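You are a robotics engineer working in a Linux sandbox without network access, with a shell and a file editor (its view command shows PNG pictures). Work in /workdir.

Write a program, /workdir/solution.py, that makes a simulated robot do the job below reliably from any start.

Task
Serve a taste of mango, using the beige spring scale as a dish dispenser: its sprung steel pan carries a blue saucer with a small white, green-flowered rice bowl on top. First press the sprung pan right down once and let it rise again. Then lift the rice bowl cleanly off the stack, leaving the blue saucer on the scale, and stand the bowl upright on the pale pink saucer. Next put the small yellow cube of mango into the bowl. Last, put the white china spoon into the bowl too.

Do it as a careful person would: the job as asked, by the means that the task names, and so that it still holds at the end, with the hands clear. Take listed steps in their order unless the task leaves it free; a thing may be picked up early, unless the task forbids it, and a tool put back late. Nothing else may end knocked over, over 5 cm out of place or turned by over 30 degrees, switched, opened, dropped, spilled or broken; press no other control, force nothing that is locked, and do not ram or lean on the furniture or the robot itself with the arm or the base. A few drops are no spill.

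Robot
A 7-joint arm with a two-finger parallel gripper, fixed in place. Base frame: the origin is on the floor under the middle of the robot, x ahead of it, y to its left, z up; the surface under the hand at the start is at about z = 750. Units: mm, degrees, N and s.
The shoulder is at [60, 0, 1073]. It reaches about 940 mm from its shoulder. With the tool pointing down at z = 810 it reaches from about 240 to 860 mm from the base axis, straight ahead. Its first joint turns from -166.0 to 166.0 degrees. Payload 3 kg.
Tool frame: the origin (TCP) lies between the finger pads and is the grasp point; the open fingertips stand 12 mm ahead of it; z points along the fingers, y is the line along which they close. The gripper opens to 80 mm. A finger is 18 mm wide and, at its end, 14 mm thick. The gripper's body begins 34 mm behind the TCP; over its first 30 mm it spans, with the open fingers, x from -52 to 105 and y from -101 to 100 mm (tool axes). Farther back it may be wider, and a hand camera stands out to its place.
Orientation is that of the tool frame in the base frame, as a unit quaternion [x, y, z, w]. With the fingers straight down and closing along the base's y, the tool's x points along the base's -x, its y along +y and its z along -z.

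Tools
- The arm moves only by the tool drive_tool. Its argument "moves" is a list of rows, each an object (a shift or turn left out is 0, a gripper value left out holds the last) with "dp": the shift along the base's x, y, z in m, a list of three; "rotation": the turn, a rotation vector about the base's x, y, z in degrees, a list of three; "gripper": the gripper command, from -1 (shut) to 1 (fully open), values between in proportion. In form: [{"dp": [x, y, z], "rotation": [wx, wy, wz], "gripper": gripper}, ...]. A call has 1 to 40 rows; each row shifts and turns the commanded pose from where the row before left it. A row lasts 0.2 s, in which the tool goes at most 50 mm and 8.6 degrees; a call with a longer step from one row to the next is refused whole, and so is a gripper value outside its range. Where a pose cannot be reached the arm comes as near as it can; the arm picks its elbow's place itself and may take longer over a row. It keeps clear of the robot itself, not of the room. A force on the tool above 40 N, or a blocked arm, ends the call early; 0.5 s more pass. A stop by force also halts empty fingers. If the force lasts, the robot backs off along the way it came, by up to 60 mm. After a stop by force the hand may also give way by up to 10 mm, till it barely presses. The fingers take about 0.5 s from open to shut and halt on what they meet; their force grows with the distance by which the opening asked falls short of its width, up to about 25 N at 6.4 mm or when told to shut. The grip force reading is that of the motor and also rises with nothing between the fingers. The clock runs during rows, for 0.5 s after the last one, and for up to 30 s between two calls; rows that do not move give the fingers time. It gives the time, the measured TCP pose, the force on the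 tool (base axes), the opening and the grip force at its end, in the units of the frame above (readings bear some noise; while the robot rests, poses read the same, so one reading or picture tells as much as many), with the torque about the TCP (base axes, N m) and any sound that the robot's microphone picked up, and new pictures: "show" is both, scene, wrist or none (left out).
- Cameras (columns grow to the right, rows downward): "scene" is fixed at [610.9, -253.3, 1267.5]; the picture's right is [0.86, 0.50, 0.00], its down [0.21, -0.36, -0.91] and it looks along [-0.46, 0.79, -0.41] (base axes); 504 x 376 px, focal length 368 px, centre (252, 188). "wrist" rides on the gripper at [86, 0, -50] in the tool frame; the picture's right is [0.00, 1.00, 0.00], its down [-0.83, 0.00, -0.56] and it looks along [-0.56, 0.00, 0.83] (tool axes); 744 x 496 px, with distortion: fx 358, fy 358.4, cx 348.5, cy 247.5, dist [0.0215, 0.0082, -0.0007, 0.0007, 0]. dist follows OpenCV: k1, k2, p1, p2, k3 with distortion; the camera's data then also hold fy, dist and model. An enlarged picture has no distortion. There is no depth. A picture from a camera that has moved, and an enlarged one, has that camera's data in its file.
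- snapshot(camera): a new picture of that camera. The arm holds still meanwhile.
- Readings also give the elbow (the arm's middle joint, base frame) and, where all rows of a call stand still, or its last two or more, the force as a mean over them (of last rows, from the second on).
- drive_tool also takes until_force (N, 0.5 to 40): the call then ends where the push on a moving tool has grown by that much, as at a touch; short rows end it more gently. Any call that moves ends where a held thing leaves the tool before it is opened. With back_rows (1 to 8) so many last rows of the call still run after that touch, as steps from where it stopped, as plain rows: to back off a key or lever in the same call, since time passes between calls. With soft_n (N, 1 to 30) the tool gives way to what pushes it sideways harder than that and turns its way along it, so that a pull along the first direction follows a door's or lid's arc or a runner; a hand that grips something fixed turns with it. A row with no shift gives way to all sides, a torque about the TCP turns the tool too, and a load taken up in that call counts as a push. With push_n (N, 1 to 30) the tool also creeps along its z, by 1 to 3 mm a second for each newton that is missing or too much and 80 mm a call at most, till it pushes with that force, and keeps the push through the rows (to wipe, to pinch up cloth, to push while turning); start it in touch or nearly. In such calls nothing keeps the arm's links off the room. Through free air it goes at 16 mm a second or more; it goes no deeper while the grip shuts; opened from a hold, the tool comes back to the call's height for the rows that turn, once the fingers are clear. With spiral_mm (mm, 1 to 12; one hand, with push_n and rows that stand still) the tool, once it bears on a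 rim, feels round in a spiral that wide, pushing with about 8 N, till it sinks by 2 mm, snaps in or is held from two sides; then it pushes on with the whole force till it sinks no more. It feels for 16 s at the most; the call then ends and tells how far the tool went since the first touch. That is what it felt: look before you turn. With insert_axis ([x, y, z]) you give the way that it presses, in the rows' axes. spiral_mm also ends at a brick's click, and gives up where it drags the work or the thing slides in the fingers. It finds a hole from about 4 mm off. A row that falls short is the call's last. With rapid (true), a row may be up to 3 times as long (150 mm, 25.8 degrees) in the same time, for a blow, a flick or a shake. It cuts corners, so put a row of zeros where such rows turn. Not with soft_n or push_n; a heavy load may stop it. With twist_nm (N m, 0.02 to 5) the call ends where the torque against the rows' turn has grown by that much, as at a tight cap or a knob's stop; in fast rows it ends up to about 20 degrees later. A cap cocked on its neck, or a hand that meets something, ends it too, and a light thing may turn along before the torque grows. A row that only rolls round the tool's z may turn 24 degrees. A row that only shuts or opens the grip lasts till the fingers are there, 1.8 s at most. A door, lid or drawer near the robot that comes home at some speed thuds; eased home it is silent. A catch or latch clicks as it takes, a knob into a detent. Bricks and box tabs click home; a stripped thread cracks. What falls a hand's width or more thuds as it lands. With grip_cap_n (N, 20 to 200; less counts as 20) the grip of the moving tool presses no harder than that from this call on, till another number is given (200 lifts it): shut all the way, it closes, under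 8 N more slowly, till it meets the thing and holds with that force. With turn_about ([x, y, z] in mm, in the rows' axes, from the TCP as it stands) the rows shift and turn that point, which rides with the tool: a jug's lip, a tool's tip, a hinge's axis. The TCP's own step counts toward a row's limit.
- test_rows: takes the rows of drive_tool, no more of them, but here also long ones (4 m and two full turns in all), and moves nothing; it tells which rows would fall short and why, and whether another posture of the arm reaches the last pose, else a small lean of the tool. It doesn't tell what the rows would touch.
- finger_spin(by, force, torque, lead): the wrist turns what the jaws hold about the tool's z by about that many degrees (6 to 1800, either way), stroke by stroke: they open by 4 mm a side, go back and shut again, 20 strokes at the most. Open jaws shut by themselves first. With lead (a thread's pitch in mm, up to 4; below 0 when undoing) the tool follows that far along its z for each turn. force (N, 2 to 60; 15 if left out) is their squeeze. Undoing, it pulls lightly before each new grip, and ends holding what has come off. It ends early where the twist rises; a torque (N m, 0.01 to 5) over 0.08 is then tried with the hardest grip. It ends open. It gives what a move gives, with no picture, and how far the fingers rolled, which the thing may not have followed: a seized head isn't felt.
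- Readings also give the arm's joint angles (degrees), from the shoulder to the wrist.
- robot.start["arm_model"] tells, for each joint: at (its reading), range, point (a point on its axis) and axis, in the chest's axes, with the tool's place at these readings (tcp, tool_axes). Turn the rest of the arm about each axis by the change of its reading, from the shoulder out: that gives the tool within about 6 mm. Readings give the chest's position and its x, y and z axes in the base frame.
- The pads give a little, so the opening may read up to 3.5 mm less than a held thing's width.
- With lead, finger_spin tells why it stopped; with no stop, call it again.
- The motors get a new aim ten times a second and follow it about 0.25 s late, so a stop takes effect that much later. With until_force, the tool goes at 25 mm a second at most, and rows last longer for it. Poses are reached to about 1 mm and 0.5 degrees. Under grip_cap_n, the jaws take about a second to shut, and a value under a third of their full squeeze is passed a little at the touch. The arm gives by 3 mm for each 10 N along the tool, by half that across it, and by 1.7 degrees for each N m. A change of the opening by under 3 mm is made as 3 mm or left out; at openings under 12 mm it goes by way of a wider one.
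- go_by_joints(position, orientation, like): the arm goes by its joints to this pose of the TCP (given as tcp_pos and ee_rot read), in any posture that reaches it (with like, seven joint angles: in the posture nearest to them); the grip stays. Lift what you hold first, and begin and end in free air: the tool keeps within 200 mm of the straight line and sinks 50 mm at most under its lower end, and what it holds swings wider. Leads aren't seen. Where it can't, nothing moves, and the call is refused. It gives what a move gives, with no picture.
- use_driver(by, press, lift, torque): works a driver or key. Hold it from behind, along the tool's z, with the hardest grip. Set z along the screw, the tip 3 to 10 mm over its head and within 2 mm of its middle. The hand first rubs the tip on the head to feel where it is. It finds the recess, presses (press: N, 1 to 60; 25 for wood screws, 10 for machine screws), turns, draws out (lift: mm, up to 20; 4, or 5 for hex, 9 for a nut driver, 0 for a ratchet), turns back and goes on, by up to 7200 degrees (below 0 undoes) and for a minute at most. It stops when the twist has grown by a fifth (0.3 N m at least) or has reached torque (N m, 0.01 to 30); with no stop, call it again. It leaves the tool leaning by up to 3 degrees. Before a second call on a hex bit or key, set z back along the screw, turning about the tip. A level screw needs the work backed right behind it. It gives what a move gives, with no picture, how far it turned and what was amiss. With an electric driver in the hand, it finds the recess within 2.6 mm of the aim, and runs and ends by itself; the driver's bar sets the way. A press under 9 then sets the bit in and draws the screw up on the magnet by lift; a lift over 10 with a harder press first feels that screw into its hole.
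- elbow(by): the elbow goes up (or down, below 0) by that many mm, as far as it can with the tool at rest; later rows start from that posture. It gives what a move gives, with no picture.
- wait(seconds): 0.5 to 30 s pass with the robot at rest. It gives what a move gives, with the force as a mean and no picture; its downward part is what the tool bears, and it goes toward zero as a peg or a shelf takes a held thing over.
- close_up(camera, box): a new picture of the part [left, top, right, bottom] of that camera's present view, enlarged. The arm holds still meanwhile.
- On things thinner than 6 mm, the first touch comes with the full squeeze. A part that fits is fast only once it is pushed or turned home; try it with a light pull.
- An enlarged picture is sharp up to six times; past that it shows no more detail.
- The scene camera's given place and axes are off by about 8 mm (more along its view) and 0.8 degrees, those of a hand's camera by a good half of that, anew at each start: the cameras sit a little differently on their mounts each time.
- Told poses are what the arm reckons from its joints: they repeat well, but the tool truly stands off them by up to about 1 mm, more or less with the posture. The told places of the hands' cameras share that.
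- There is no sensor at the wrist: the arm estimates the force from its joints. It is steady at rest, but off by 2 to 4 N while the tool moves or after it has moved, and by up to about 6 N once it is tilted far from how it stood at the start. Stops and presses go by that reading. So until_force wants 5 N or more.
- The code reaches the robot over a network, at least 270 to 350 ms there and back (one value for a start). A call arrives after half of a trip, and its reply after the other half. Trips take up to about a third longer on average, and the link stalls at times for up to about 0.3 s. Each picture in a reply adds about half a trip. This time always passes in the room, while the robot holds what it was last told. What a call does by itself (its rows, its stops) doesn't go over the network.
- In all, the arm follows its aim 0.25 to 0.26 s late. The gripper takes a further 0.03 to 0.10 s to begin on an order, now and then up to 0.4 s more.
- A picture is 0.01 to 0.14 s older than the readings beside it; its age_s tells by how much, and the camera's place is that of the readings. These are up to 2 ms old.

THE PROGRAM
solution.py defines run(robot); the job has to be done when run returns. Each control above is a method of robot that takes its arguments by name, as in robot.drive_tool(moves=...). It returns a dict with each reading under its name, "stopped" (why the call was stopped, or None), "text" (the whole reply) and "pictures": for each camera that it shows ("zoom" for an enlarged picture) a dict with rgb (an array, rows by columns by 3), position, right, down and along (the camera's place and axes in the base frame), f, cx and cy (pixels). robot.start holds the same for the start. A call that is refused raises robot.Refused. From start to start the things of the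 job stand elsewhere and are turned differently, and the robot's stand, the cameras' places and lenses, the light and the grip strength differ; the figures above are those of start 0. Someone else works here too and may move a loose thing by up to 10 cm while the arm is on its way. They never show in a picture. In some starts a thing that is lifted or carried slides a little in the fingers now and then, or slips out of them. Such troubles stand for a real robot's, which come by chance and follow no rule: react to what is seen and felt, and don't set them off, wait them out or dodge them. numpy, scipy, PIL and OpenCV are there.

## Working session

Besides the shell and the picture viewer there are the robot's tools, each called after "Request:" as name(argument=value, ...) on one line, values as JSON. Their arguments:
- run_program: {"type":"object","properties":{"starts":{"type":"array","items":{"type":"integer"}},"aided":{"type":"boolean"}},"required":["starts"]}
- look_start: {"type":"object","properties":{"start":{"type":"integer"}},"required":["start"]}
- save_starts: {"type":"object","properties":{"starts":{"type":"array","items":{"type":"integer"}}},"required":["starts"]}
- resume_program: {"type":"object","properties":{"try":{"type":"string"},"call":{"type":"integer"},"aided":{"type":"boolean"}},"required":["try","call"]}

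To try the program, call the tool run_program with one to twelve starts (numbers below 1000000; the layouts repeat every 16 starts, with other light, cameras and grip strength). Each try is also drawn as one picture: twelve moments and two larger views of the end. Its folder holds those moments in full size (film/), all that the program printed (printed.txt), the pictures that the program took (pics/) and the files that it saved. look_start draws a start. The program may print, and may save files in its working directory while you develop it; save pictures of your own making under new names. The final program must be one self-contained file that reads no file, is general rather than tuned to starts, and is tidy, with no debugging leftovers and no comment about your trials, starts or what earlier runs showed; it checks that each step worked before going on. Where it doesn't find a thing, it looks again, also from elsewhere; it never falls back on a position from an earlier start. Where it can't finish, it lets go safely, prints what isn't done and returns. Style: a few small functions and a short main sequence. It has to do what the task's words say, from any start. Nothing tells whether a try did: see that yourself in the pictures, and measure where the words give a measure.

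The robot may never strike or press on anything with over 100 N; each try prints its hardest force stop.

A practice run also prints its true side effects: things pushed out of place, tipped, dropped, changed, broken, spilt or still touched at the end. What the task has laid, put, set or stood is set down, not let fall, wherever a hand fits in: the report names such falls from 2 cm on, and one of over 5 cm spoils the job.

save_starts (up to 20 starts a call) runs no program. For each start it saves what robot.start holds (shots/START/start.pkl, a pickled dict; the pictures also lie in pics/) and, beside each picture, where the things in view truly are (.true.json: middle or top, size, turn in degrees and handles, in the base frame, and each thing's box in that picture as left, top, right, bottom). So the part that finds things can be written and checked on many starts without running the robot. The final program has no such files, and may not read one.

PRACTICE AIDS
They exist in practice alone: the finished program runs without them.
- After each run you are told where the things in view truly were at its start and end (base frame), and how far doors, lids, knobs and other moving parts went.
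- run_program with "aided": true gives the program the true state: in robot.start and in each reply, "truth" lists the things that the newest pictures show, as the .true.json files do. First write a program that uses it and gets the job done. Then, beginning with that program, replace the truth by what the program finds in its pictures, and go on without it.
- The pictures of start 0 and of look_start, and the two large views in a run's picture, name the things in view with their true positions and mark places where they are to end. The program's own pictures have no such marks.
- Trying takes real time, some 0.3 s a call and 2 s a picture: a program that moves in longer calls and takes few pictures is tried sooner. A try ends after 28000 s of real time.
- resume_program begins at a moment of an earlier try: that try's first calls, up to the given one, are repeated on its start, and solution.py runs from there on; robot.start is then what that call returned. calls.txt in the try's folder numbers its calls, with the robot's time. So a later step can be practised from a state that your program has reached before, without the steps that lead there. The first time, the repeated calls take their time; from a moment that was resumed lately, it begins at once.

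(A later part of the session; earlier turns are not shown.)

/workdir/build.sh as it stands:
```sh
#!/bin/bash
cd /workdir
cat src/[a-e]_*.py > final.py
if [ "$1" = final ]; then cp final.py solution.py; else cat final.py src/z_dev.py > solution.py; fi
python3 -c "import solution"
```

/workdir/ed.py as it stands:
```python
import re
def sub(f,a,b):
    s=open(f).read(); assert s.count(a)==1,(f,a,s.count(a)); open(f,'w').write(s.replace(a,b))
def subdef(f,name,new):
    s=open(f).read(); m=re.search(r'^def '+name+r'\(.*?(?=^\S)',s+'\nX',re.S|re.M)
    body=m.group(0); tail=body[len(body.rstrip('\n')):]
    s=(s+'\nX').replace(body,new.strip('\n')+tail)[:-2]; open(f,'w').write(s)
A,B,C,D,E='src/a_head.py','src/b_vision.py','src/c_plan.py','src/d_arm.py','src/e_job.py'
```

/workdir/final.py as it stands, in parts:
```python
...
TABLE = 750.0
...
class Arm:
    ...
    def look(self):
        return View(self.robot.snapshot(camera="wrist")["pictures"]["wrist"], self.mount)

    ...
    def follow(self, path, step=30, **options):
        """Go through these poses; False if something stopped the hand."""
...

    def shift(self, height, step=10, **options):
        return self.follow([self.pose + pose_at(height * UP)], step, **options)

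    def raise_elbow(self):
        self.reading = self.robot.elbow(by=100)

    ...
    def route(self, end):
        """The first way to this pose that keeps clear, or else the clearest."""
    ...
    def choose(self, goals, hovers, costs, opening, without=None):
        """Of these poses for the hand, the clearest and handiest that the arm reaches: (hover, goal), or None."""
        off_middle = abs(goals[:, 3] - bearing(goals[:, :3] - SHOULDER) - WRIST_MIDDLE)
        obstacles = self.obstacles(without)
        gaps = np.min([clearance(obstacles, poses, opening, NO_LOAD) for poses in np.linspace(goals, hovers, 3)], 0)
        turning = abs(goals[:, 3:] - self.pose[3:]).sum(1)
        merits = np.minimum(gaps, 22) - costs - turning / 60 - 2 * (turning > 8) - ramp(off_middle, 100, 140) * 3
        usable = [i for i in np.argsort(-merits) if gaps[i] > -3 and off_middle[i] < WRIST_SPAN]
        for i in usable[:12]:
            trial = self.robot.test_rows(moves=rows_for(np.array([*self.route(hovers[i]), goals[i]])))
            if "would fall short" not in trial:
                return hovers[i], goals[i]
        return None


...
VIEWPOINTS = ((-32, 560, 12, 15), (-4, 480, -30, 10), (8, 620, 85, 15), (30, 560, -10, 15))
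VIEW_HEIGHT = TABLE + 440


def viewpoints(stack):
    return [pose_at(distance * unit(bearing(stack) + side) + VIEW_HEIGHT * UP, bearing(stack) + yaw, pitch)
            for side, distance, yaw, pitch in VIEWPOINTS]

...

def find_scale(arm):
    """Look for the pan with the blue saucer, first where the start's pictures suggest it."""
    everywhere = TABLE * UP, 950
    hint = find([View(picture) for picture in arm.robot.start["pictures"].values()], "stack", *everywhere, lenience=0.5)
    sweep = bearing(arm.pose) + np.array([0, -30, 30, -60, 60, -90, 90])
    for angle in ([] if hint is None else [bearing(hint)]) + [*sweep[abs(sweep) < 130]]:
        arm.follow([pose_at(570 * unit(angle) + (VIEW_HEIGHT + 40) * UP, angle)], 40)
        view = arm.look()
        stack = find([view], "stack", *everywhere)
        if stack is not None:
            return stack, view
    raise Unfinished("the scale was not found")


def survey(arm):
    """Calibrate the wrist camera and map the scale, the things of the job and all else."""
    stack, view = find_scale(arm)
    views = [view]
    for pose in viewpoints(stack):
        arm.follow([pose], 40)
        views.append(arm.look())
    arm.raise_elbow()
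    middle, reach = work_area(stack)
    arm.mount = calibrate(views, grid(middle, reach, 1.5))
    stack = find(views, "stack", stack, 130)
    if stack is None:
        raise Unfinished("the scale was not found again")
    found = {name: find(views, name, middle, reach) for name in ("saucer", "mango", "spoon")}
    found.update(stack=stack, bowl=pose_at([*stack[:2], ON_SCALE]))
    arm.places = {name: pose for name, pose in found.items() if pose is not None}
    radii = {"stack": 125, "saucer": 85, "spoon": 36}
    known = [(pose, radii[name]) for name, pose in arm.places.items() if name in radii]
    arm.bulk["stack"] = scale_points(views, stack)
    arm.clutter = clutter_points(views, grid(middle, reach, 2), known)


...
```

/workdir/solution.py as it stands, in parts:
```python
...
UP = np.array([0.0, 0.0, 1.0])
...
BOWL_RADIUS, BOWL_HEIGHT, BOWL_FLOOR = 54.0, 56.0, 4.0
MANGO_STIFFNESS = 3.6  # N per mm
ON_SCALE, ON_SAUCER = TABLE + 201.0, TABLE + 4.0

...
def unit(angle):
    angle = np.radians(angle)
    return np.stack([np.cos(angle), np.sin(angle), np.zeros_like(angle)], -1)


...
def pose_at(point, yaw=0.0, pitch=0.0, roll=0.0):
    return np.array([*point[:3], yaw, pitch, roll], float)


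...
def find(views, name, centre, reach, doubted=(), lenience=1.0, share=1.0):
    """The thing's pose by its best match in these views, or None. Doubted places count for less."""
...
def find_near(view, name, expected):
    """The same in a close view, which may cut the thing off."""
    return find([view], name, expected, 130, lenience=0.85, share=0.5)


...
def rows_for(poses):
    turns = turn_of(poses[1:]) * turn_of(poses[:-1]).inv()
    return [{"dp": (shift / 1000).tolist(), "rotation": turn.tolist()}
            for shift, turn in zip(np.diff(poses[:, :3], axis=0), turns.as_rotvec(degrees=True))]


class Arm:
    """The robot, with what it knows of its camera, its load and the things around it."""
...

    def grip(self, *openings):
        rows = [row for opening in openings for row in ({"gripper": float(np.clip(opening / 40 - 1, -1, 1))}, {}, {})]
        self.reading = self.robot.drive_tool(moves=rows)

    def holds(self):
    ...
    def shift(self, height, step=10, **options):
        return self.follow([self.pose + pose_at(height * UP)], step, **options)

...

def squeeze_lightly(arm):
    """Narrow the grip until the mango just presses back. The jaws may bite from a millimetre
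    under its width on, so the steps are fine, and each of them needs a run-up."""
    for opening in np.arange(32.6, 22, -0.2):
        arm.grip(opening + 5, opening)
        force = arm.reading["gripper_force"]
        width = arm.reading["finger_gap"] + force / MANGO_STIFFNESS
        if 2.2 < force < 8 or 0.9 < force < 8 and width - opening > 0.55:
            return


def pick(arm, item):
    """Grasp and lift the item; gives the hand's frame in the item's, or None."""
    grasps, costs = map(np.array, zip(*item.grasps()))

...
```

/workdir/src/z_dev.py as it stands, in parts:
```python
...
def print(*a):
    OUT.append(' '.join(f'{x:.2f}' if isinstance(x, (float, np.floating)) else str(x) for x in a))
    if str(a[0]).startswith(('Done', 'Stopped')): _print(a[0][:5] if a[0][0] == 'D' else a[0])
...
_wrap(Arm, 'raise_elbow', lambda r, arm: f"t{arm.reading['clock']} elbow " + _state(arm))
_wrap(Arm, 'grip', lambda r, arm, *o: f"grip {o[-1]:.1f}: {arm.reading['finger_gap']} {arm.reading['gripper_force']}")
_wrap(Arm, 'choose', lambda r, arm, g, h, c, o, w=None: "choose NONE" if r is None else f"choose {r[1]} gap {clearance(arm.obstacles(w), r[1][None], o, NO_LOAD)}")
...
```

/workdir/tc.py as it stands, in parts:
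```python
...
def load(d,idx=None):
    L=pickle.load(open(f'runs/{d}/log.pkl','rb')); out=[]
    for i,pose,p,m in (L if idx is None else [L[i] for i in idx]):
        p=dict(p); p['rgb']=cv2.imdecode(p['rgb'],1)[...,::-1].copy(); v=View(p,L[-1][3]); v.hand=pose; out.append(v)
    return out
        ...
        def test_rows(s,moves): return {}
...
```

```bash
cd /workdir; python3 - <<'E'
from ed import *
subdef(E,'squeeze_lightly','''
def squeeze_lightly(arm):
    """Narrow the grip until the mango just presses back; a faint force has to show twice. The jaws
    may bite from a millimetre under its width on, so the steps are fine, and each needs a run-up."""
    opening, step, pressed = 32.6, 0.2, False
    while opening > 22:
        arm.grip(opening + 5, opening)
        force = arm.reading["gripper_force"]
        if force > (0.9 if pressed else 2.2):
            return
        pressed, step = force > 0.9, 0.1 if force > 0.4 else step
        if not pressed:
            opening -= step
''')
sub(A,"MANGO_STIFFNESS = 3.6  # N per mm\n","")
sub(B,'''    """The same in a close view, which may cut the thing off."""
    return find([view], name, expected, 130, lenience=0.85, share=0.5)''','''    """The same in a close view, which may cut the thing off; a spoon's head alone would not tell its turn."""
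    return find([view], name, expected, 130, lenience=0.85, share=0.8 if name == "spoon" else 0.5)''')
E
cat > exp_bite3.py <<'E'

class _End(Exception): pass
import inspect
_sq = squeeze_lightly
def squeeze_lightly(arm):
    rnd=np.random.default_rng(0); out=[]; log=[]; grip=arm.grip
    def spy(*o): grip(*o); log.append(o[-1])
    arm.grip=spy
    _sq(arm); top=log[-1]+1.0
    for k in range(25):
        opening, step, pressed = top+rnd.uniform(0,.2), 0.2, False
        while opening > 22:
            arm.grip(opening + 5, opening)
            force = arm.reading["gripper_force"]
            if force > (0.9 if pressed else 2.2): break
            pressed, step = force > 0.9, 0.1 if force > 0.4 else step
            if not pressed: opening -= step
        arm.shift(8, 8); arm.shift(4,4); f=arm.robot.wait(seconds=1)['gripper_force']; arm.shift(-12,6)
        out.append(f'{opening:.1f}:{force}/{f}'); arm.grip(40)
    print(f'first {top-1:.1f}', ' '.join(out)); arm.grip(48); raise _End
_r=run
def run(robot):
    try: _r(robot)
    except _End: pass
E
./build.sh final; cat exp_bite3.py >> solution.py
python3 - <<'E'
import pickle,numpy as np
from scipy.spatial.transform import Rotation as R
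m=pickle.load(open('/workdir/shots/9008/start.pkl','rb'))['arm_model']
def fk(q):
    P=np.array(m['point'],float)+[0,0,1073]; A=np.array(m['axis'],float); t=np.array(m['tcp'])+[0,0,1073.]
    for i in range(7):
        r=R.from_rotvec(A[i]*(q[i]-m['at'][i]),degrees=True); c=P[i].copy()
        P[i+1:]=r.apply(P[i+1:]-c)+c if i<6 else P[i+1:]; t=r.apply(t-c)+c
        if i<6: A[i+1:]=r.apply(A[i+1:])
    return P,A,t
for q in (m['at'],[2.0,-87.8,43.2,120.7,59,127.4,42.8],[-4,-67,62,90,64,116,-19],[-4,-71,72,71,47,131,118]):
    P,A,t=fk(q); w=P[4]; a=A[4]; s=(176-w[1])/a[1]
    print('tcp',t.round(),'wrist',w.round(),'axis at y=176',(w+a*s).round(),'j6',A[5].round(2))
E
```

```text
tcp [-118.  356. 1202.] wrist [-125.  268. 1409.] axis at y=176 [-132.  176. 1406.] j6 [-1.    0.08  0.  ]
tcp [ -71.  371. 1205.] wrist [-129.  305. 1412.] axis at y=176 [-238.  176. 1283.] j6 [-0.76  0.65 -0.01]
tcp [-167.  514. 1223.] wrist [-192.  431. 1430.] axis at y=176 [-263.  176. 1303.] j6 [-0.96  0.27 -0.01]
tcp [-256.  453. 1166.] wrist [-360.  429. 1364.] axis at y=176 [-318.  176. 1258.] j6 [-0.89  0.05 -0.46]
```

Request:
run_program(starts=[48,2,8007,56], aided=true)

```text
start 48: the program ran to its end; ended at 1418 s after 640 calls; force stops 0; side effects: none; picture: runs/045_start48/film.png
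truly, at the start (base frame, mm): spring scale pan middle [354.0, 636.0, 951.0], slid to 2.2 (shut 0.0, open 22.0); green-flowered rice bowl middle [354.0, 636.0, 979.0], turned -135.0 degrees; melamine saucer middle [379.0, 283.0, 761.0], turned 93.0 degrees; mango piece middle [199.0, 541.0, 762.0], turned -156.0 degrees; china spoon middle [11.0, 733.0, 757.0], turned -138.0 degrees; melamine saucer middle [354.0, 636.0, 958.0], turned -135.0 degrees
truly, at the end (base frame, mm): spring scale pan middle [354.0, 636.0, 952.0], slid to 0.6 (shut 0.0, open 22.0); green-flowered rice bowl middle [379.0, 283.0, 782.0], turned -135.0 degrees; melamine saucer middle [379.0, 283.0, 761.0], turned 93.0 degrees; mango piece middle [198.0, 540.0, 762.0], turned -156.0 degrees; melamine saucer middle [354.0, 636.0, 960.0], turned -135.0 degrees; spring scale middle [354.0, 636.0, 833.0], turned -135.0 degrees; stone mortar middle [566.0, 523.0, 798.0], turned -135.0 degrees
truly, parts that move: spring scale pan slides from 0 (shut) to 22 (open) mm: 2.2 at the start, 0.6 to 22 on the way, 0.6 at the end; spring scale needle turns from 0 (shut) to 360 (open) degrees: 35.2 at the start, 35.2 to 35.2 on the way, 35.2 at the end; salad spinner crank turns from 0 (shut) to 360 (open) degrees: 0 at the start, 0 to 0 on the way, 0 at the end
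first 27.5 27.5:1.3/1.2 27.6:1.3/1.3 27.5:1.3/1.4 27.5:2.6/2.3 27.5:4.8/4.8 27.4:5.0/4.4 27.4:4.5/4.4 25.4:1.4/0.8 25.4:2.7/2.7 25.3:4.9/5.1 25.4:2.5/2.7 25.4:1.0/1.6 25.5:1.4/1.4 25.3:2.6/2.7 25.3:2.4/2.2 25.3:5.4/4.8 25.5:2.3/2.7 25.3:5.0/4.6 25.4:2.8/2.4 25.4:2.4/1.9 25.3:2.4/2.4 25.3:2.5/2.3 25.2:2.6/2.3 25.2:2.5/3.3 25.3:2.5/2.8

start 2: the program ran to its end; ended at 1343 s after 597 calls; force stops 0; side effects: none; picture: runs/045_start2/film.png
truly, at the start (base frame, mm): spring scale pan middle [318.0, 601.0, 951.0], slid to 2.2 (shut 0.0, open 22.0); green-flowered rice bowl middle [318.0, 601.0, 979.0], turned -135.0 degrees; melamine saucer middle [252.0, 309.0, 761.0], turned 69.0 degrees; mango piece middle [173.0, 651.0, 762.0], turned 54.0 degrees; china spoon middle [28.0, 529.0, 757.0], turned -9.0 degrees; melamine saucer middle [318.0, 601.0, 958.0], turned -135.0 degrees
truly, at the end (base frame, mm): spring scale pan middle [318.0, 601.0, 952.0], slid to 0.6 (shut 0.0, open 22.0); green-flowered rice bowl middle [252.0, 312.0, 782.0], turned -131.0 degrees; melamine saucer middle [253.0, 309.0, 761.0], turned 69.0 degrees; mango piece middle [176.0, 653.0, 762.0], turned 30.0 degrees; china spoon middle [28.0, 529.0, 757.0], turned -9.0 degrees; melamine saucer middle [318.0, 601.0, 960.0], turned -135.0 degrees; spring scale middle [318.0, 601.0, 833.0], turned -135.0 degrees; orange half middle [182.0, 864.0, 771.0], turned -135.0 degrees; small steel tray middle [156.0, 891.0, 757.0], turned -135.0 degrees; stone mortar middle [530.0, 488.0, 798.0], turned -135.0 degrees
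truly, parts that move: spring scale pan slides from 0 (shut) to 22 (open) mm: 2.2 at the start, 0.6 to 22 on the way, 0.6 at the end; spring scale needle turns from 0 (shut) to 360 (open) degrees: 35.2 at the start, 10 to 35.2 on the way, 10 at the end; salad spinner crank turns from 0 (shut) to 360 (open) degrees: 0 at the start, 0 to 0 on the way, 0 at the end
first 27.4 27.4:2.1/1.9 27.5:1.9/1.0 27.4:2.4/1.8 27.4:1.8/2.7 27.4:1.9/2.0 27.4:1.7/2.1 27.4:2.3/2.0 27.3:3.9/4.0 27.4:2.2/1.5 25.6:3.2/3.8 25.6:3.6/3.3 25.6:3.8/3.6 25.6:3.2/4.0 25.6:3.8/3.5 25.5:2.3/2.1 25.6:3.5/3.6 25.6:3.5/3.3 25.6:3.9/3.9 25.6:2.0/2.5 25.6:3.3/3.2 25.6:3.1/3.5 25.6:3.5/3.2 25.6:3.6/3.8 25.5:1.9/2.2 25.5:1.7/2.3

start 8007: the program ran to its end; ended at 959 s after 424 calls; force stops 0; side effects: none; picture: runs/045_start8007/film.png
truly, at the start (base frame, mm): spring scale pan middle [389.0, 672.0, 951.0], slid to 2.2 (shut 0.0, open 22.0); green-flowered rice bowl middle [389.0, 672.0, 979.0], turned -135.0 degrees; melamine saucer middle [487.0, 298.0, 761.0], turned 89.0 degrees; mango piece middle [142.0, 713.0, 762.0], turned 6.0 degrees; china spoon middle [53.0, 675.0, 757.0], turned -76.0 degrees; melamine saucer middle [389.0, 672.0, 958.0], turned -135.0 degrees
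truly, at the end (base frame, mm): spring scale pan middle [389.0, 672.0, 952.0], slid to 0.6 (shut 0.0, open 22.0); green-flowered rice bowl middle [486.0, 301.0, 782.0], turned -129.0 degrees; melamine saucer middle [488.0, 298.0, 761.0], turned 88.0 degrees; mango piece middle [144.0, 715.0, 762.0], turned 6.0 degrees; china spoon middle [53.0, 675.0, 757.0], turned -76.0 degrees; melamine saucer middle [389.0, 672.0, 960.0], turned -135.0 degrees; spring scale middle [389.0, 672.0, 833.0], turned -135.0 degrees; small steel tray middle [226.0, 962.0, 757.0], turned -135.0 degrees
truly, parts that move: spring scale pan slides from 0 (shut) to 22 (open) mm: 2.2 at the start, 0.6 to 22 on the way, 0.6 at the end; spring scale needle turns from 0 (shut) to 360 (open) degrees: 35.2 at the start, 35.2 to 35.2 on the way, 35.2 at the end; salad spinner crank turns from 0 (shut) to 360 (open) degrees: 0 at the start, 0 to 0 on the way, 0 at the end
first 27.5 27.5:2.8/2.9 28.0:2.3/1.8 27.5:2.9/3.7 27.5:2.7/3.2 27.5:2.6/3.0 27.5:3.4/3.5 27.6:4.1/3.6 27.5:2.6/2.5 27.6:3.6/3.3 27.6:3.1/3.1 27.5:3.2/3.5 27.6:2.8/3.1 27.5:2.8/3.2 27.6:3.1/3.1 27.5:2.7/3.4 27.6:3.5/2.2 27.6:3.0/3.0 27.6:2.4/3.0 27.6:3.4/3.4 27.6:3.1/2.8 27.6:2.9/3.1 27.6:2.8/3.2 27.6:3.3/3.7 27.6:5.9/5.4 27.6:5.4/5.2

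start 56: the program ran to its end; ended at 956 s after 444 calls; force stops 0; side effects: none; picture: runs/045_start56/film.png
truly, at the start (base frame, mm): spring scale pan middle [354.0, 636.0, 951.0], slid to 2.2 (shut 0.0, open 22.0); green-flowered rice bowl middle [354.0, 636.0, 979.0], turned -135.0 degrees; melamine saucer middle [472.0, 314.0, 761.0], turned -53.0 degrees; mango piece middle [307.0, 451.0, 762.0], turned -30.0 degrees; china spoon middle [38.0, 734.0, 757.0], turned -115.0 degrees; melamine saucer middle [354.0, 636.0, 958.0], turned -135.0 degrees
truly, at the end (base frame, mm): spring scale pan middle [354.0, 636.0, 952.0], slid to 0.6 (shut 0.0, open 22.0); green-flowered rice bowl middle [471.0, 315.0, 782.0], turned -135.0 degrees; melamine saucer middle [472.0, 314.0, 761.0], turned -53.0 degrees; mango piece middle [304.0, 451.0, 762.0], turned -29.0 degrees; china spoon middle [38.0, 734.0, 757.0], turned -115.0 degrees; melamine saucer middle [354.0, 636.0, 960.0], turned -135.0 degrees; spring scale middle [354.0, 636.0, 833.0], turned -135.0 degrees; stone mortar middle [566.0, 523.0, 798.0], turned -135.0 degrees
truly, parts that move: spring scale pan slides from 0 (shut) to 22 (open) mm: 2.2 at the start, 0.6 to 22 on the way, 0.6 at the end; spring scale needle turns from 0 (shut) to 360 (open) degrees: 35.2 at the start, 35.2 to 35.2 on the way, 35.2 at the end; salad spinner crank turns from 0 (shut) to 360 (open) degrees: 0 at the start, 0 to 0 on the way, 0 at the end
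first 31.5 31.4:5.6/5.3 31.6:1.3/2.0 31.5:1.1/1.9 31.4:5.7/5.7 31.9:2.4/1.8 31.5:1.6/2.3 31.5:1.9/1.9 31.4:4.9/5.6 31.5:1.7/1.5 31.5:2.3/2.8 31.5:2.4/3.0 31.5:2.6/2.9 31.5:3.0/3.0 31.5:2.7/3.0 31.4:2.5/3.1 31.4:4.8/5.3 31.5:2.9/2.8 31.3:6.2/6.5 31.4:6.7/5.6 31.3:5.6/5.9 31.3:6.0/5.3 31.4:1.3/1.0 31.4:1.1/1.1 31.3:5.5/5.9 31.3:6.0/6.0
```

```bash
cd /workdir; sed -n '52,60p' runs/045_start48/calls.txt | tr '\n' ';'; sed -n '52,62p' runs/045_start2/calls.txt | tr '\n' ';'; cat > exp_bite4.py <<'E'
import numpy as np
def g(o, **k): return dict(gripper=float(o/40-1), **k)
def run(robot):
    rnd=np.random.default_rng(SEED); top=28.2; t=robot.start['clock']; n={k:[0,0,[]] for k in VARIANTS}
    for k in range(TRIALS):
        name=list(VARIANTS)[k%len(VARIANTS)]; up,cap,pause=VARIANTS[name]
        opening, pressed, log = top+rnd.uniform(0,.1), False, []
        while opening > 13:
            r=robot.drive_tool(moves=[g(opening+up)]+[{}]*pause+[g(opening),{},{}], grip_cap_n=cap)
            f=r['gripper_force']; log.append(f"{opening:.1f}:{r['finger_gap']}/{f}({r['clock']-t:.0f})"); t=r['clock']
            if f > (0.9 if pressed else 2.2): break
            pressed=f>0.9
            if not pressed: opening -= 0.1 if top-opening<0.9 else 0.2
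        n[name][0]+=1; n[name][2].append(f)
        if k and (opening<top-1.0 or f>8): n[name][1]+=1; print(k,name,f'DENT {top-0.2-opening:.1f}',' '.join(log[:8]))
        if k==0 or opening<top-1.0: top=opening+0.2
        if top<15: break
    print({k:(v[0],v[1],np.percentile(v[2],[10,50,90]).round(1).tolist()) for k,v in n.items()}, top)
    robot.drive_tool(moves=[g(48),{}])
E
(echo "SEED=1; TRIALS=240; VARIANTS={'plain':(5,200,2),'cap':(5,20,2),'far':(14,200,4)}"; cat exp_bite4.py) > solution.py
```

```text
52 129.1 s snapshot;53 130.8 s test_rows;54 131.8 s drive_tool;55 135.7 s drive_tool;56 138.1 s drive_tool;57 140.2 s drive_tool;58 142.3 s drive_tool;59 144.8 s drive_tool;60 146.9 s drive_tool;52 124.3 s snapshot;53 126.7 s test_rows;54 127.0 s test_rows;55 128.1 s drive_tool;56 132.0 s drive_tool;57 134.4 s drive_tool;58 136.8 s drive_tool;59 139.3 s drive_tool;60 141.9 s drive_tool;61 144.0 s drive_tool;62 146.4 s drive_tool;
```

Request:
resume_program(try="045_start48", call=62, aided=true)

```text
start 48: the program ran to its end; ended at 4118 s after 1478 calls; force stops 0; side effects: mango piece1 broken; picture: runs/046_start48/film.png
truly, at the start (base frame, mm): spring scale pan middle [354.0, 636.0, 951.0], slid to 2.2 (shut 0.0, open 22.0); green-flowered rice bowl middle [354.0, 636.0, 979.0], turned -135.0 degrees; melamine saucer middle [379.0, 283.0, 761.0], turned 93.0 degrees; mango piece middle [199.0, 541.0, 762.0], turned -156.0 degrees; china spoon middle [11.0, 733.0, 757.0], turned -138.0 degrees; melamine saucer middle [354.0, 636.0, 958.0], turned -135.0 degrees
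truly, at the end (base frame, mm): spring scale pan middle [354.0, 636.0, 952.0], slid to 0.6 (shut 0.0, open 22.0); green-flowered rice bowl middle [379.0, 283.0, 782.0], turned -135.0 degrees; melamine saucer middle [379.0, 283.0, 761.0], turned 93.0 degrees; mango piece middle [199.0, 540.0, 762.0], turned -156.0 degrees; melamine saucer middle [354.0, 636.0, 960.0], turned -135.0 degrees; spring scale middle [354.0, 636.0, 833.0], turned -135.0 degrees; stone mortar middle [566.0, 523.0, 798.0], turned -135.0 degrees
truly, parts that move: spring scale pan slides from 0 (shut) to 22 (open) mm: 2.2 at the start, 0.6 to 22 on the way, 0.6 at the end; salad spinner crank turns from 0 (shut) to 360 (open) degrees: 0 at the start, 0 to 0 on the way, 0 at the end
2 far DENT 2.2 27.8:28.1/0.1(3) 27.7:28.1/0.1(4) 27.6:28.1/0.1(4) 27.5:27.6/1.6(3) 27.5:27.3/0.0(3) 27.4:27.3/0.1(3) 27.3:27.3/0.1(3) 27.2:27.3/0.1(3)
7 cap DENT 1.4 25.6:26.0/0.9(3) 25.5:26.0/0.2(7) 25.4:25.5/0.1(3) 25.3:25.5/0.0(2) 25.2:25.5/0.0(2) 25.1:24.7/0.2(2) 25.0:24.7/0.3(2) 24.9:24.7/0.1(2)
18 plain DENT -0.2 24.2:24.7/1.1(2) 24.2:21.3/18.8(3)
35 far DENT 0.6 24.3:24.7/0.1(3) 24.2:23.9/0.4(3) 24.1:23.9/0.0(3) 24.0:23.9/0.0(3) 23.9:23.9/0.2(3) 23.8:23.9/0.0(3) 23.7:23.9/0.0(3) 23.6:23.9/0.0(3)
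36 plain DENT 1.2 24.2:23.9/0.1(2) 24.1:23.9/0.1(2) 24.0:23.9/0.0(2) 23.9:23.9/0.1(2) 23.8:23.9/0.1(2) 23.7:23.9/0.1(2) 23.6:23.9/0.0(2) 23.5:23.9/0.1(2)
59 far DENT -0.0 23.1:23.4/0.1(7) 23.0:23.4/0.1(5) 22.9:23.4/2.2(3) 22.9:20.5/20.6(4)
{'plain': (80, 2, [2.3, 2.6, 4.4]), 'cap': (80, 1, [2.3, 2.7, 3.5]), 'far': (80, 3, [2.3, 2.7, 5.1])} 23.010477325045276
```

```bash
cd /workdir; cat > exp_bite5.py <<'E'
import numpy as np
def g(o, **k): return dict(gripper=float(o/40-1), **k)
def run(robot):
    rnd=np.random.default_rng(SEED); top=TOP; yaw=0; out=[]
    for k in range(TRIALS):
        new=rnd.uniform(-5,5); robot.drive_tool(moves=[g(42),{},dict(rotation=[0,0,(new-yaw)/2]),dict(rotation=[0,0,(new-yaw)/2])]); yaw=new
        opening, log = top+1.4+rnd.uniform(0,.2), []
        while opening > 13:
            r=robot.drive_tool(moves=[g(opening+5),{},{},g(opening),{},{}], grip_cap_n=20)
            f=r['gripper_force']; log.append(f"{opening:.1f}:{r['finger_gap']}/{f}")
            if f > 0.9: break
            opening -= 0.2
        z=[dict(dp=[0,0,d/1000]) for d in (6,0,-3,3,-3,3,0,0)]
        robot.drive_tool(moves=z); fs=np.mean([robot.wait(seconds=0.5)['gripper_force'] for _ in range(2)])
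        robot.drive_tool(moves=[dict(dp=[0,0,-0.003])]*2)
        out.append(f'{opening:.1f}:{f}/{fs:.1f}'+('LOST' if fs<0.4 else ''))
        if opening<top-0.9 or f>8: print(k,f'DENT {top-opening:.1f}',' '.join(log[4:12])); top=opening if f<8 else top
        if top<15: break
    print(' '.join(out))
    robot.drive_tool(moves=[g(48),{}])
E
(echo "SEED=1; TRIALS=70; TOP=27.5"; cat exp_bite5.py) > solution.py
```

```text
(no output)
```

Request:
resume_program(try="045_start48", call=62, aided=true)

```text
start 48: the program ran to its end; ended at 2076 s after 913 calls; force stops 0; side effects: none; picture: runs/047_start48/film.png
truly, at the start (base frame, mm): spring scale pan middle [354.0, 636.0, 951.0], slid to 2.2 (shut 0.0, open 22.0); green-flowered rice bowl middle [354.0, 636.0, 979.0], turned -135.0 degrees; melamine saucer middle [379.0, 283.0, 761.0], turned 93.0 degrees; mango piece middle [199.0, 541.0, 762.0], turned -156.0 degrees; china spoon middle [11.0, 733.0, 757.0], turned -138.0 degrees; melamine saucer middle [354.0, 636.0, 958.0], turned -135.0 degrees
truly, at the end (base frame, mm): spring scale pan middle [354.0, 636.0, 952.0], slid to 0.6 (shut 0.0, open 22.0); green-flowered rice bowl middle [379.0, 283.0, 782.0], turned -135.0 degrees; melamine saucer middle [379.0, 283.0, 761.0], turned 93.0 degrees; mango piece middle [196.0, 539.0, 762.0], turned -154.0 degrees; melamine saucer middle [354.0, 636.0, 960.0], turned -135.0 degrees; spring scale middle [354.0, 636.0, 833.0], turned -135.0 degrees; stone mortar middle [566.0, 523.0, 798.0], turned -135.0 degrees
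truly, parts that move: spring scale pan slides from 0 (shut) to 22 (open) mm: 2.2 at the start, 0.6 to 2.2 on the way, 0.6 at the end
27.9:1.0/1.1 27.5:1.6/2.4 28.0:1.2/1.2 27.4:1.2/1.1 27.9:1.2/1.5 27.4:1.5/1.4 27.5:2.1/2.8 27.4:2.4/2.6 28.0:1.3/1.4 27.6:2.0/2.8 27.6:1.6/2.6 28.1:1.3/0.9 27.8:1.7/1.6 27.6:2.3/2.5 27.5:2.2/2.2 27.5:2.3/2.5 27.5:1.4/1.2 27.9:1.3/0.8 27.4:2.9/2.5 27.5:1.2/2.5 27.5:2.0/1.8 27.6:2.2/2.1 27.8:1.7/1.4 27.5:3.1/2.3 27.5:2.7/2.5 27.7:1.9/1.6 27.5:2.9/2.5 28.1:1.4/0.9 27.5:2.7/2.5 28.0:1.2/1.1 27.5:2.7/2.5 27.4:2.7/2.2 27.6:2.8/2.5 27.4:2.9/2.7 27.7:1.7/1.9 27.4:2.6/3.1 28.0:1.0/0.7 27.5:2.9/2.6 27.3:2.5/2.9 27.5:2.5/2.2 27.3:3.1/2.7 27.3:2.8/2.6 27.3:2.6/2.3 27.9:1.1/1.1 27.8:1.6/1.7 27.5:2.5/2.5 27.5:2.1/2.2 28.0:1.5/0.8 27.4:2.7/2.6 27.8:1.3/1.2 27.8:1.7/1.9 27.4:2.7/2.8 27.4:2.8/2.6 27.3:2.9/2.4 27.3:2.8/2.5 27.5:2.4/2.4 27.5:3.2/2.0 27.5:2.2/2.3 28.4:1.0/0.6 27.8:1.6/1.6 27.7:2.4/1.6 27.4:2.6/2.7 28.2:1.2/0.4 27.3:2.7/2.3 27.4:2.8/2.4 27.6:1.7/1.9 27.5:2.2/2.5 27.5:2.6/2.5 27.3:3.1/2.5 27.4:2.3/2.5
```

```bash
cd /workdir; python3 - <<'E'
from ed import *
subdef(E,'squeeze_lightly','''
def squeeze_lightly(arm):
    """Narrow the grip, in fine steps with a run-up each, until the mango first presses back.
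    The jaws bite if they go further; a faint force counts where it holds them short of the opening."""
    for opening in np.arange(32.6, 22, -0.15):
        arm.grip(opening + 5, opening, cap=20)
        if arm.reading["gripper_force"] > (0.9 if arm.reading["finger_gap"] > opening + 0.1 else 1.4):
            return
''')
sub(D,"def grip(self, *openings):","def grip(self, *openings, cap=200):")
sub(D,"""        self.reading = self.robot.drive_tool(moves=rows)
""","""        self.reading = self.robot.drive_tool(moves=rows, grip_cap_n=cap)
""")
E
./build.sh final; cat >> solution.py <<'E'

def run(robot):
    arm = Arm(robot); p = arm.pose
    def test(path):
        r = robot.test_rows(moves=rows_for(np.array([p, *path])))
        t = str(r.get('would fall short', ''))
        return '.' if not t else t[4] + ('b' if "robot's body" in t else 'j' if 'joint' in t else '?')
    goal = pose_at(570*unit(59.)+1230*UP, 59.)
    for z in (1250, 1350, 1450, 1550):
        res = []
        for (x, y), yaw in product(((-60, -120), (-20, -20), (40, 60), (100, -150)), (0, 60, -60)):
            path = [pose_at([-330, 330, 1200], 0), pose_at([-380, 100, 1200], yaw/2), pose_at([-280, -60, z], yaw), pose_at([x, y, z], yaw), pose_at([350, 100, z], yaw/2), goal]
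            res.append(test(path))
        print(z, ' '.join(res))
E
```

```text
(no output)
```

Request:
run_program(starts=[9008], aided=true)

```text
start 9008: the program ran to its end; ended at 20 s after 48 calls; force stops 0; side effects: none; picture: runs/048_start9008/film.png
truly, at the start (base frame, mm): spring scale pan middle [353.0, 636.0, 951.0], slid to 2.2 (shut 0.0, open 22.0); green-flowered rice bowl middle [353.0, 636.0, 979.0], turned -135.0 degrees; melamine saucer middle [379.0, 283.0, 761.0], turned 93.0 degrees; mango piece middle [199.0, 541.0, 762.0], turned -156.0 degrees; china spoon middle [10.0, 733.0, 757.0], turned -138.0 degrees; melamine saucer middle [353.0, 636.0, 958.0], turned -135.0 degrees
truly, at the end (base frame, mm): spring scale pan middle [353.0, 636.0, 951.0], slid to 2.2 (shut 0.0, open 22.0); green-flowered rice bowl middle [353.0, 636.0, 979.0], turned -135.0 degrees; melamine saucer middle [379.0, 283.0, 761.0], turned 93.0 degrees; mango piece middle [199.0, 541.0, 762.0], turned -156.0 degrees; china spoon middle [10.0, 733.0, 757.0], turned -138.0 degrees; melamine saucer middle [353.0, 636.0, 958.0], turned -135.0 degrees
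truly, parts that move: spring scale pan slides from 0 (shut) to 22 (open) mm: 2.2 at the start, 2.2 to 2.2 on the way, 2.2 at the end
1250 . . 2j . . 2j . . 2j 4j 5j 2j
1350 . . 2j . . 2j . . 2j . . 2j
1450 . . 2j . . 2j 4b 4b 2j . . 2j
1550 3b 3? 2j 3b 3? 2j 3b 3? 2j 3b 3? 2j
```

```bash
cd /workdir; python3 - <<'E'
from ed import *
sub(D,'''        for i in usable[:12]:
            trial = self.robot.test_rows(moves=rows_for(np.array([*self.route(hovers[i]), goals[i]])))
            if "would fall short" not in trial:
                return hovers[i], goals[i]
''','''        for i in usable[:12]:
            if self.reaches([*self.route(hovers[i])[1:], goals[i]]):
                return hovers[i], goals[i]
''')
sub(D,'''    def shift(self, height''','''    def reaches(self, path):
        return "would fall short" not in self.robot.test_rows(moves=rows_for(np.array([self.pose, *path])))

    def shift(self, height''')
sub(E,'''VIEW_HEIGHT = TABLE + 440
''','''VIEW_HEIGHT = TABLE + 440

# A way from behind the mast on the robot's own stand, round it and over the shoulder, to the front.
ROUND_THE_MAST = [pose_at(point) for point in
                  ((-330, 330, 1200), (-380, 100, 1200), (-280, -60, 1350), (-20, -20, 1350), (400, 200, 1280))]
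''')
sub(E,'''def find_scale(arm):''','''def come_to_front(arm):
    """Free the arm if the mast stands between it and the front."""
    if not arm.reaches(ROUND_THE_MAST[-1:]) and arm.reaches(ROUND_THE_MAST):
        arm.follow(ROUND_THE_MAST, 25)
        arm.raise_elbow()


def find_scale(arm):''')
sub(E,'''        arm.follow([pose_at(570 * unit(angle) + (VIEW_HEIGHT + 40) * UP, angle)], 40)
        view = arm.look()
''','''        pose = pose_at(570 * unit(angle) + (VIEW_HEIGHT + 40) * UP, angle)
        if arm.reaches([pose]):
            arm.follow([pose], 40)
        view = arm.look()
''')
sub(E,'''    stack, view = find_scale(arm)
''','''    come_to_front(arm)
    stack, view = find_scale(arm)
''')
E
sed -i "s/_wrap(Arm, 'grip', lambda r, arm, \*o:/_wrap(Arm, 'grip', lambda r, arm, *o, **k:/" src/z_dev.py; ./build.sh
```

```text
(no output)
```

Request:
run_program(starts=[9008,20018], aided=true)

```text
start 9008: the program ran to its end; ended at 307 s after 129 calls; force stops 0; side effects: none; picture: runs/049_start9008/film.png
truly, at the start (base frame, mm): spring scale pan middle [353.0, 636.0, 951.0], slid to 2.2 (shut 0.0, open 22.0); green-flowered rice bowl middle [353.0, 636.0, 979.0], turned -135.0 degrees; melamine saucer middle [379.0, 283.0, 761.0], turned 93.0 degrees; mango piece middle [199.0, 541.0, 762.0], turned -156.0 degrees; china spoon middle [10.0, 733.0, 757.0], turned -138.0 degrees; melamine saucer middle [353.0, 636.0, 958.0], turned -135.0 degrees
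truly, at the end (base frame, mm): spring scale pan middle [353.0, 637.0, 952.0], slid to 0.6 (shut 0.0, open 22.0); green-flowered rice bowl middle [379.0, 283.0, 782.0], turned -135.0 degrees; melamine saucer middle [379.0, 283.0, 761.0], turned 93.0 degrees; mango piece middle [382.0, 285.0, 770.0], turned -155.0 degrees; china spoon middle [391.0, 297.0, 802.0], turned -143.0 degrees; melamine saucer middle [354.0, 637.0, 960.0], turned -135.0 degrees; spring scale middle [353.0, 637.0, 833.0], turned -135.0 degrees
truly, parts that move: spring scale pan slides from 0 (shut) to 22 (open) mm: 2.2 at the start, 0.6 to 22 on the way, 0.6 at the end; spring scale needle turns from 0 (shut) to 360 (open) degrees: 35.2 at the start, 35.2 to 35.2 on the way, 35.2 at the end; salad spinner crank turns from 0 (shut) to 360 (open) degrees: 0 at the start, 0 to 0 on the way, 0 at the end
Done:

start 20018: the program ran to its end; ended at 294 s after 134 calls; force stops 0; side effects: none; picture: runs/049_start20018/film.png
truly, at the start (base frame, mm): spring scale pan middle [318.0, 601.0, 951.0], slid to 2.2 (shut 0.0, open 22.0); green-flowered rice bowl middle [318.0, 601.0, 979.0], turned -135.0 degrees; melamine saucer middle [252.0, 309.0, 761.0], turned 69.0 degrees; mango piece middle [172.0, 651.0, 762.0], turned 54.0 degrees; china spoon middle [28.0, 529.0, 757.0], turned -9.0 degrees; melamine saucer middle [318.0, 601.0, 958.0], turned -135.0 degrees
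truly, at the end (base frame, mm): spring scale pan middle [318.0, 601.0, 952.0], slid to 0.6 (shut 0.0, open 22.0); green-flowered rice bowl middle [249.0, 305.0, 782.0], turned -130.0 degrees; melamine saucer middle [252.0, 309.0, 761.0], turned 69.0 degrees; mango piece middle [248.0, 305.0, 770.0], turned 41.0 degrees; china spoon middle [232.0, 305.0, 802.0], turned -15.0 degrees; melamine saucer middle [318.0, 601.0, 960.0], turned -135.0 degrees; spring scale needle middle [270.0, 644.0, 857.0], turned to 9.9 degrees (shut 0.0, open 360.0); spring scale middle [318.0, 601.0, 833.0], turned -135.0 degrees
truly, parts that move: spring scale pan slides from 0 (shut) to 22 (open) mm: 2.2 at the start, 0.6 to 22 on the way, 0.6 at the end; spring scale needle turns from 0 (shut) to 360 (open) degrees: 35.2 at the start, 9.9 to 356.4 on the way, 9.9 at the end; salad spinner crank turns from 0 (shut) to 360 (open) degrees: 0 at the start, 0 to 0 on the way, 0 at the end
Done:
```

```bash
cd /workdir; head -14 runs/049_start9008/out.txt | cut -c1-200; head -3 runs/049_start20018/out.txt | cut -c1-200
```

```text
t15.4 go(5) [ 400.  200. 1280.    0.    0.    0.] err [-0.3 -0.1 -0.2] F [0.3, 0.2, -1.0] gap 80.0 0.1 q [ 97 -44 -41 114 -28 101  59] el [ 134 -167 1344]  
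t17.6 elbow F [0.2, 0.2, -1.2] gap 80.0 0.0 q [ 50 -29 -14 116  -7  92  37] el [  21  -76 1388]  
  search stack 950: [358.1 599.2 750.    0. ] 0.16; [354.7 606.7 750.    0. ] 0.15
t22.1 go(1) [ 292.4  489.3 1230.    59.1    0.     0. ] err [0.2 0.2 0.9] F [1.8, -0.3, 1.1] gap 80.0 0.1 q [65 -3  0 99  0 84  5] el [  88   58 1393]  
look #0
  search stack 950: [356.  635.8 750.    0. ] 0.35; [343.4 607.8 750.    0. ] 0.12
t27.0 go(1) [ 490.9  269.4 1190.    72.8   15.     0. ] err [-0.1  0.4 -0.6] F [0.1, -0.1, -0.4] gap 80.0 0.0 q [ 50  -2 -14 102  -9  92 -36] el [ 120   40 1392]  
look #1
t30.7 go(1) [ 263.2  401.4 1190.    30.8   10.     0. ] err [ 0.2 -0.4  0.2] F [1.2, 0.1, -0.8] gap 80.0 0.1 q [ 61 -14   0 115   5  88  30] el [  61    2 1400]  
look #2
t35.7 go(1) [ 224.7  577.9 1190.   145.8   15.     0. ] err [-0.5 -0.1  1. ] F [0.4, 0.7, 0.4] gap 80.0 0.1 q [ 68  11  12  86 -16  89 -65] el [  96  137 1367]  
look #3
t39.9 go(1) [  -7.4  560.  1190.    50.8   15.     0. ] err [ 1.2 -1.  -0.9] F [0.7, 0.8, -1.2] gap 80.0 0.1 q [83  7 11 91  9 93 43] el [  60  122 1376]  
look #4
  search stack 950: [337.7 608.6 750.    0. ] 0.33; [343.9 605.7 750.    0. ] 0.33
  search stack 950: [317.6 594.9 750.    0. ] 0.37; [336.7 602.4 750.    0. ] 0.11
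t6.6 go(1) [ 268.4  502.9 1230.    61.9    0.     0. ] err [-0.   0.2 -0.5] F [0.5, 1.1, 1.5] gap 79.9 0.1 q [54 -3 13 99  1 84  5] el [  82   61 1393]  
```

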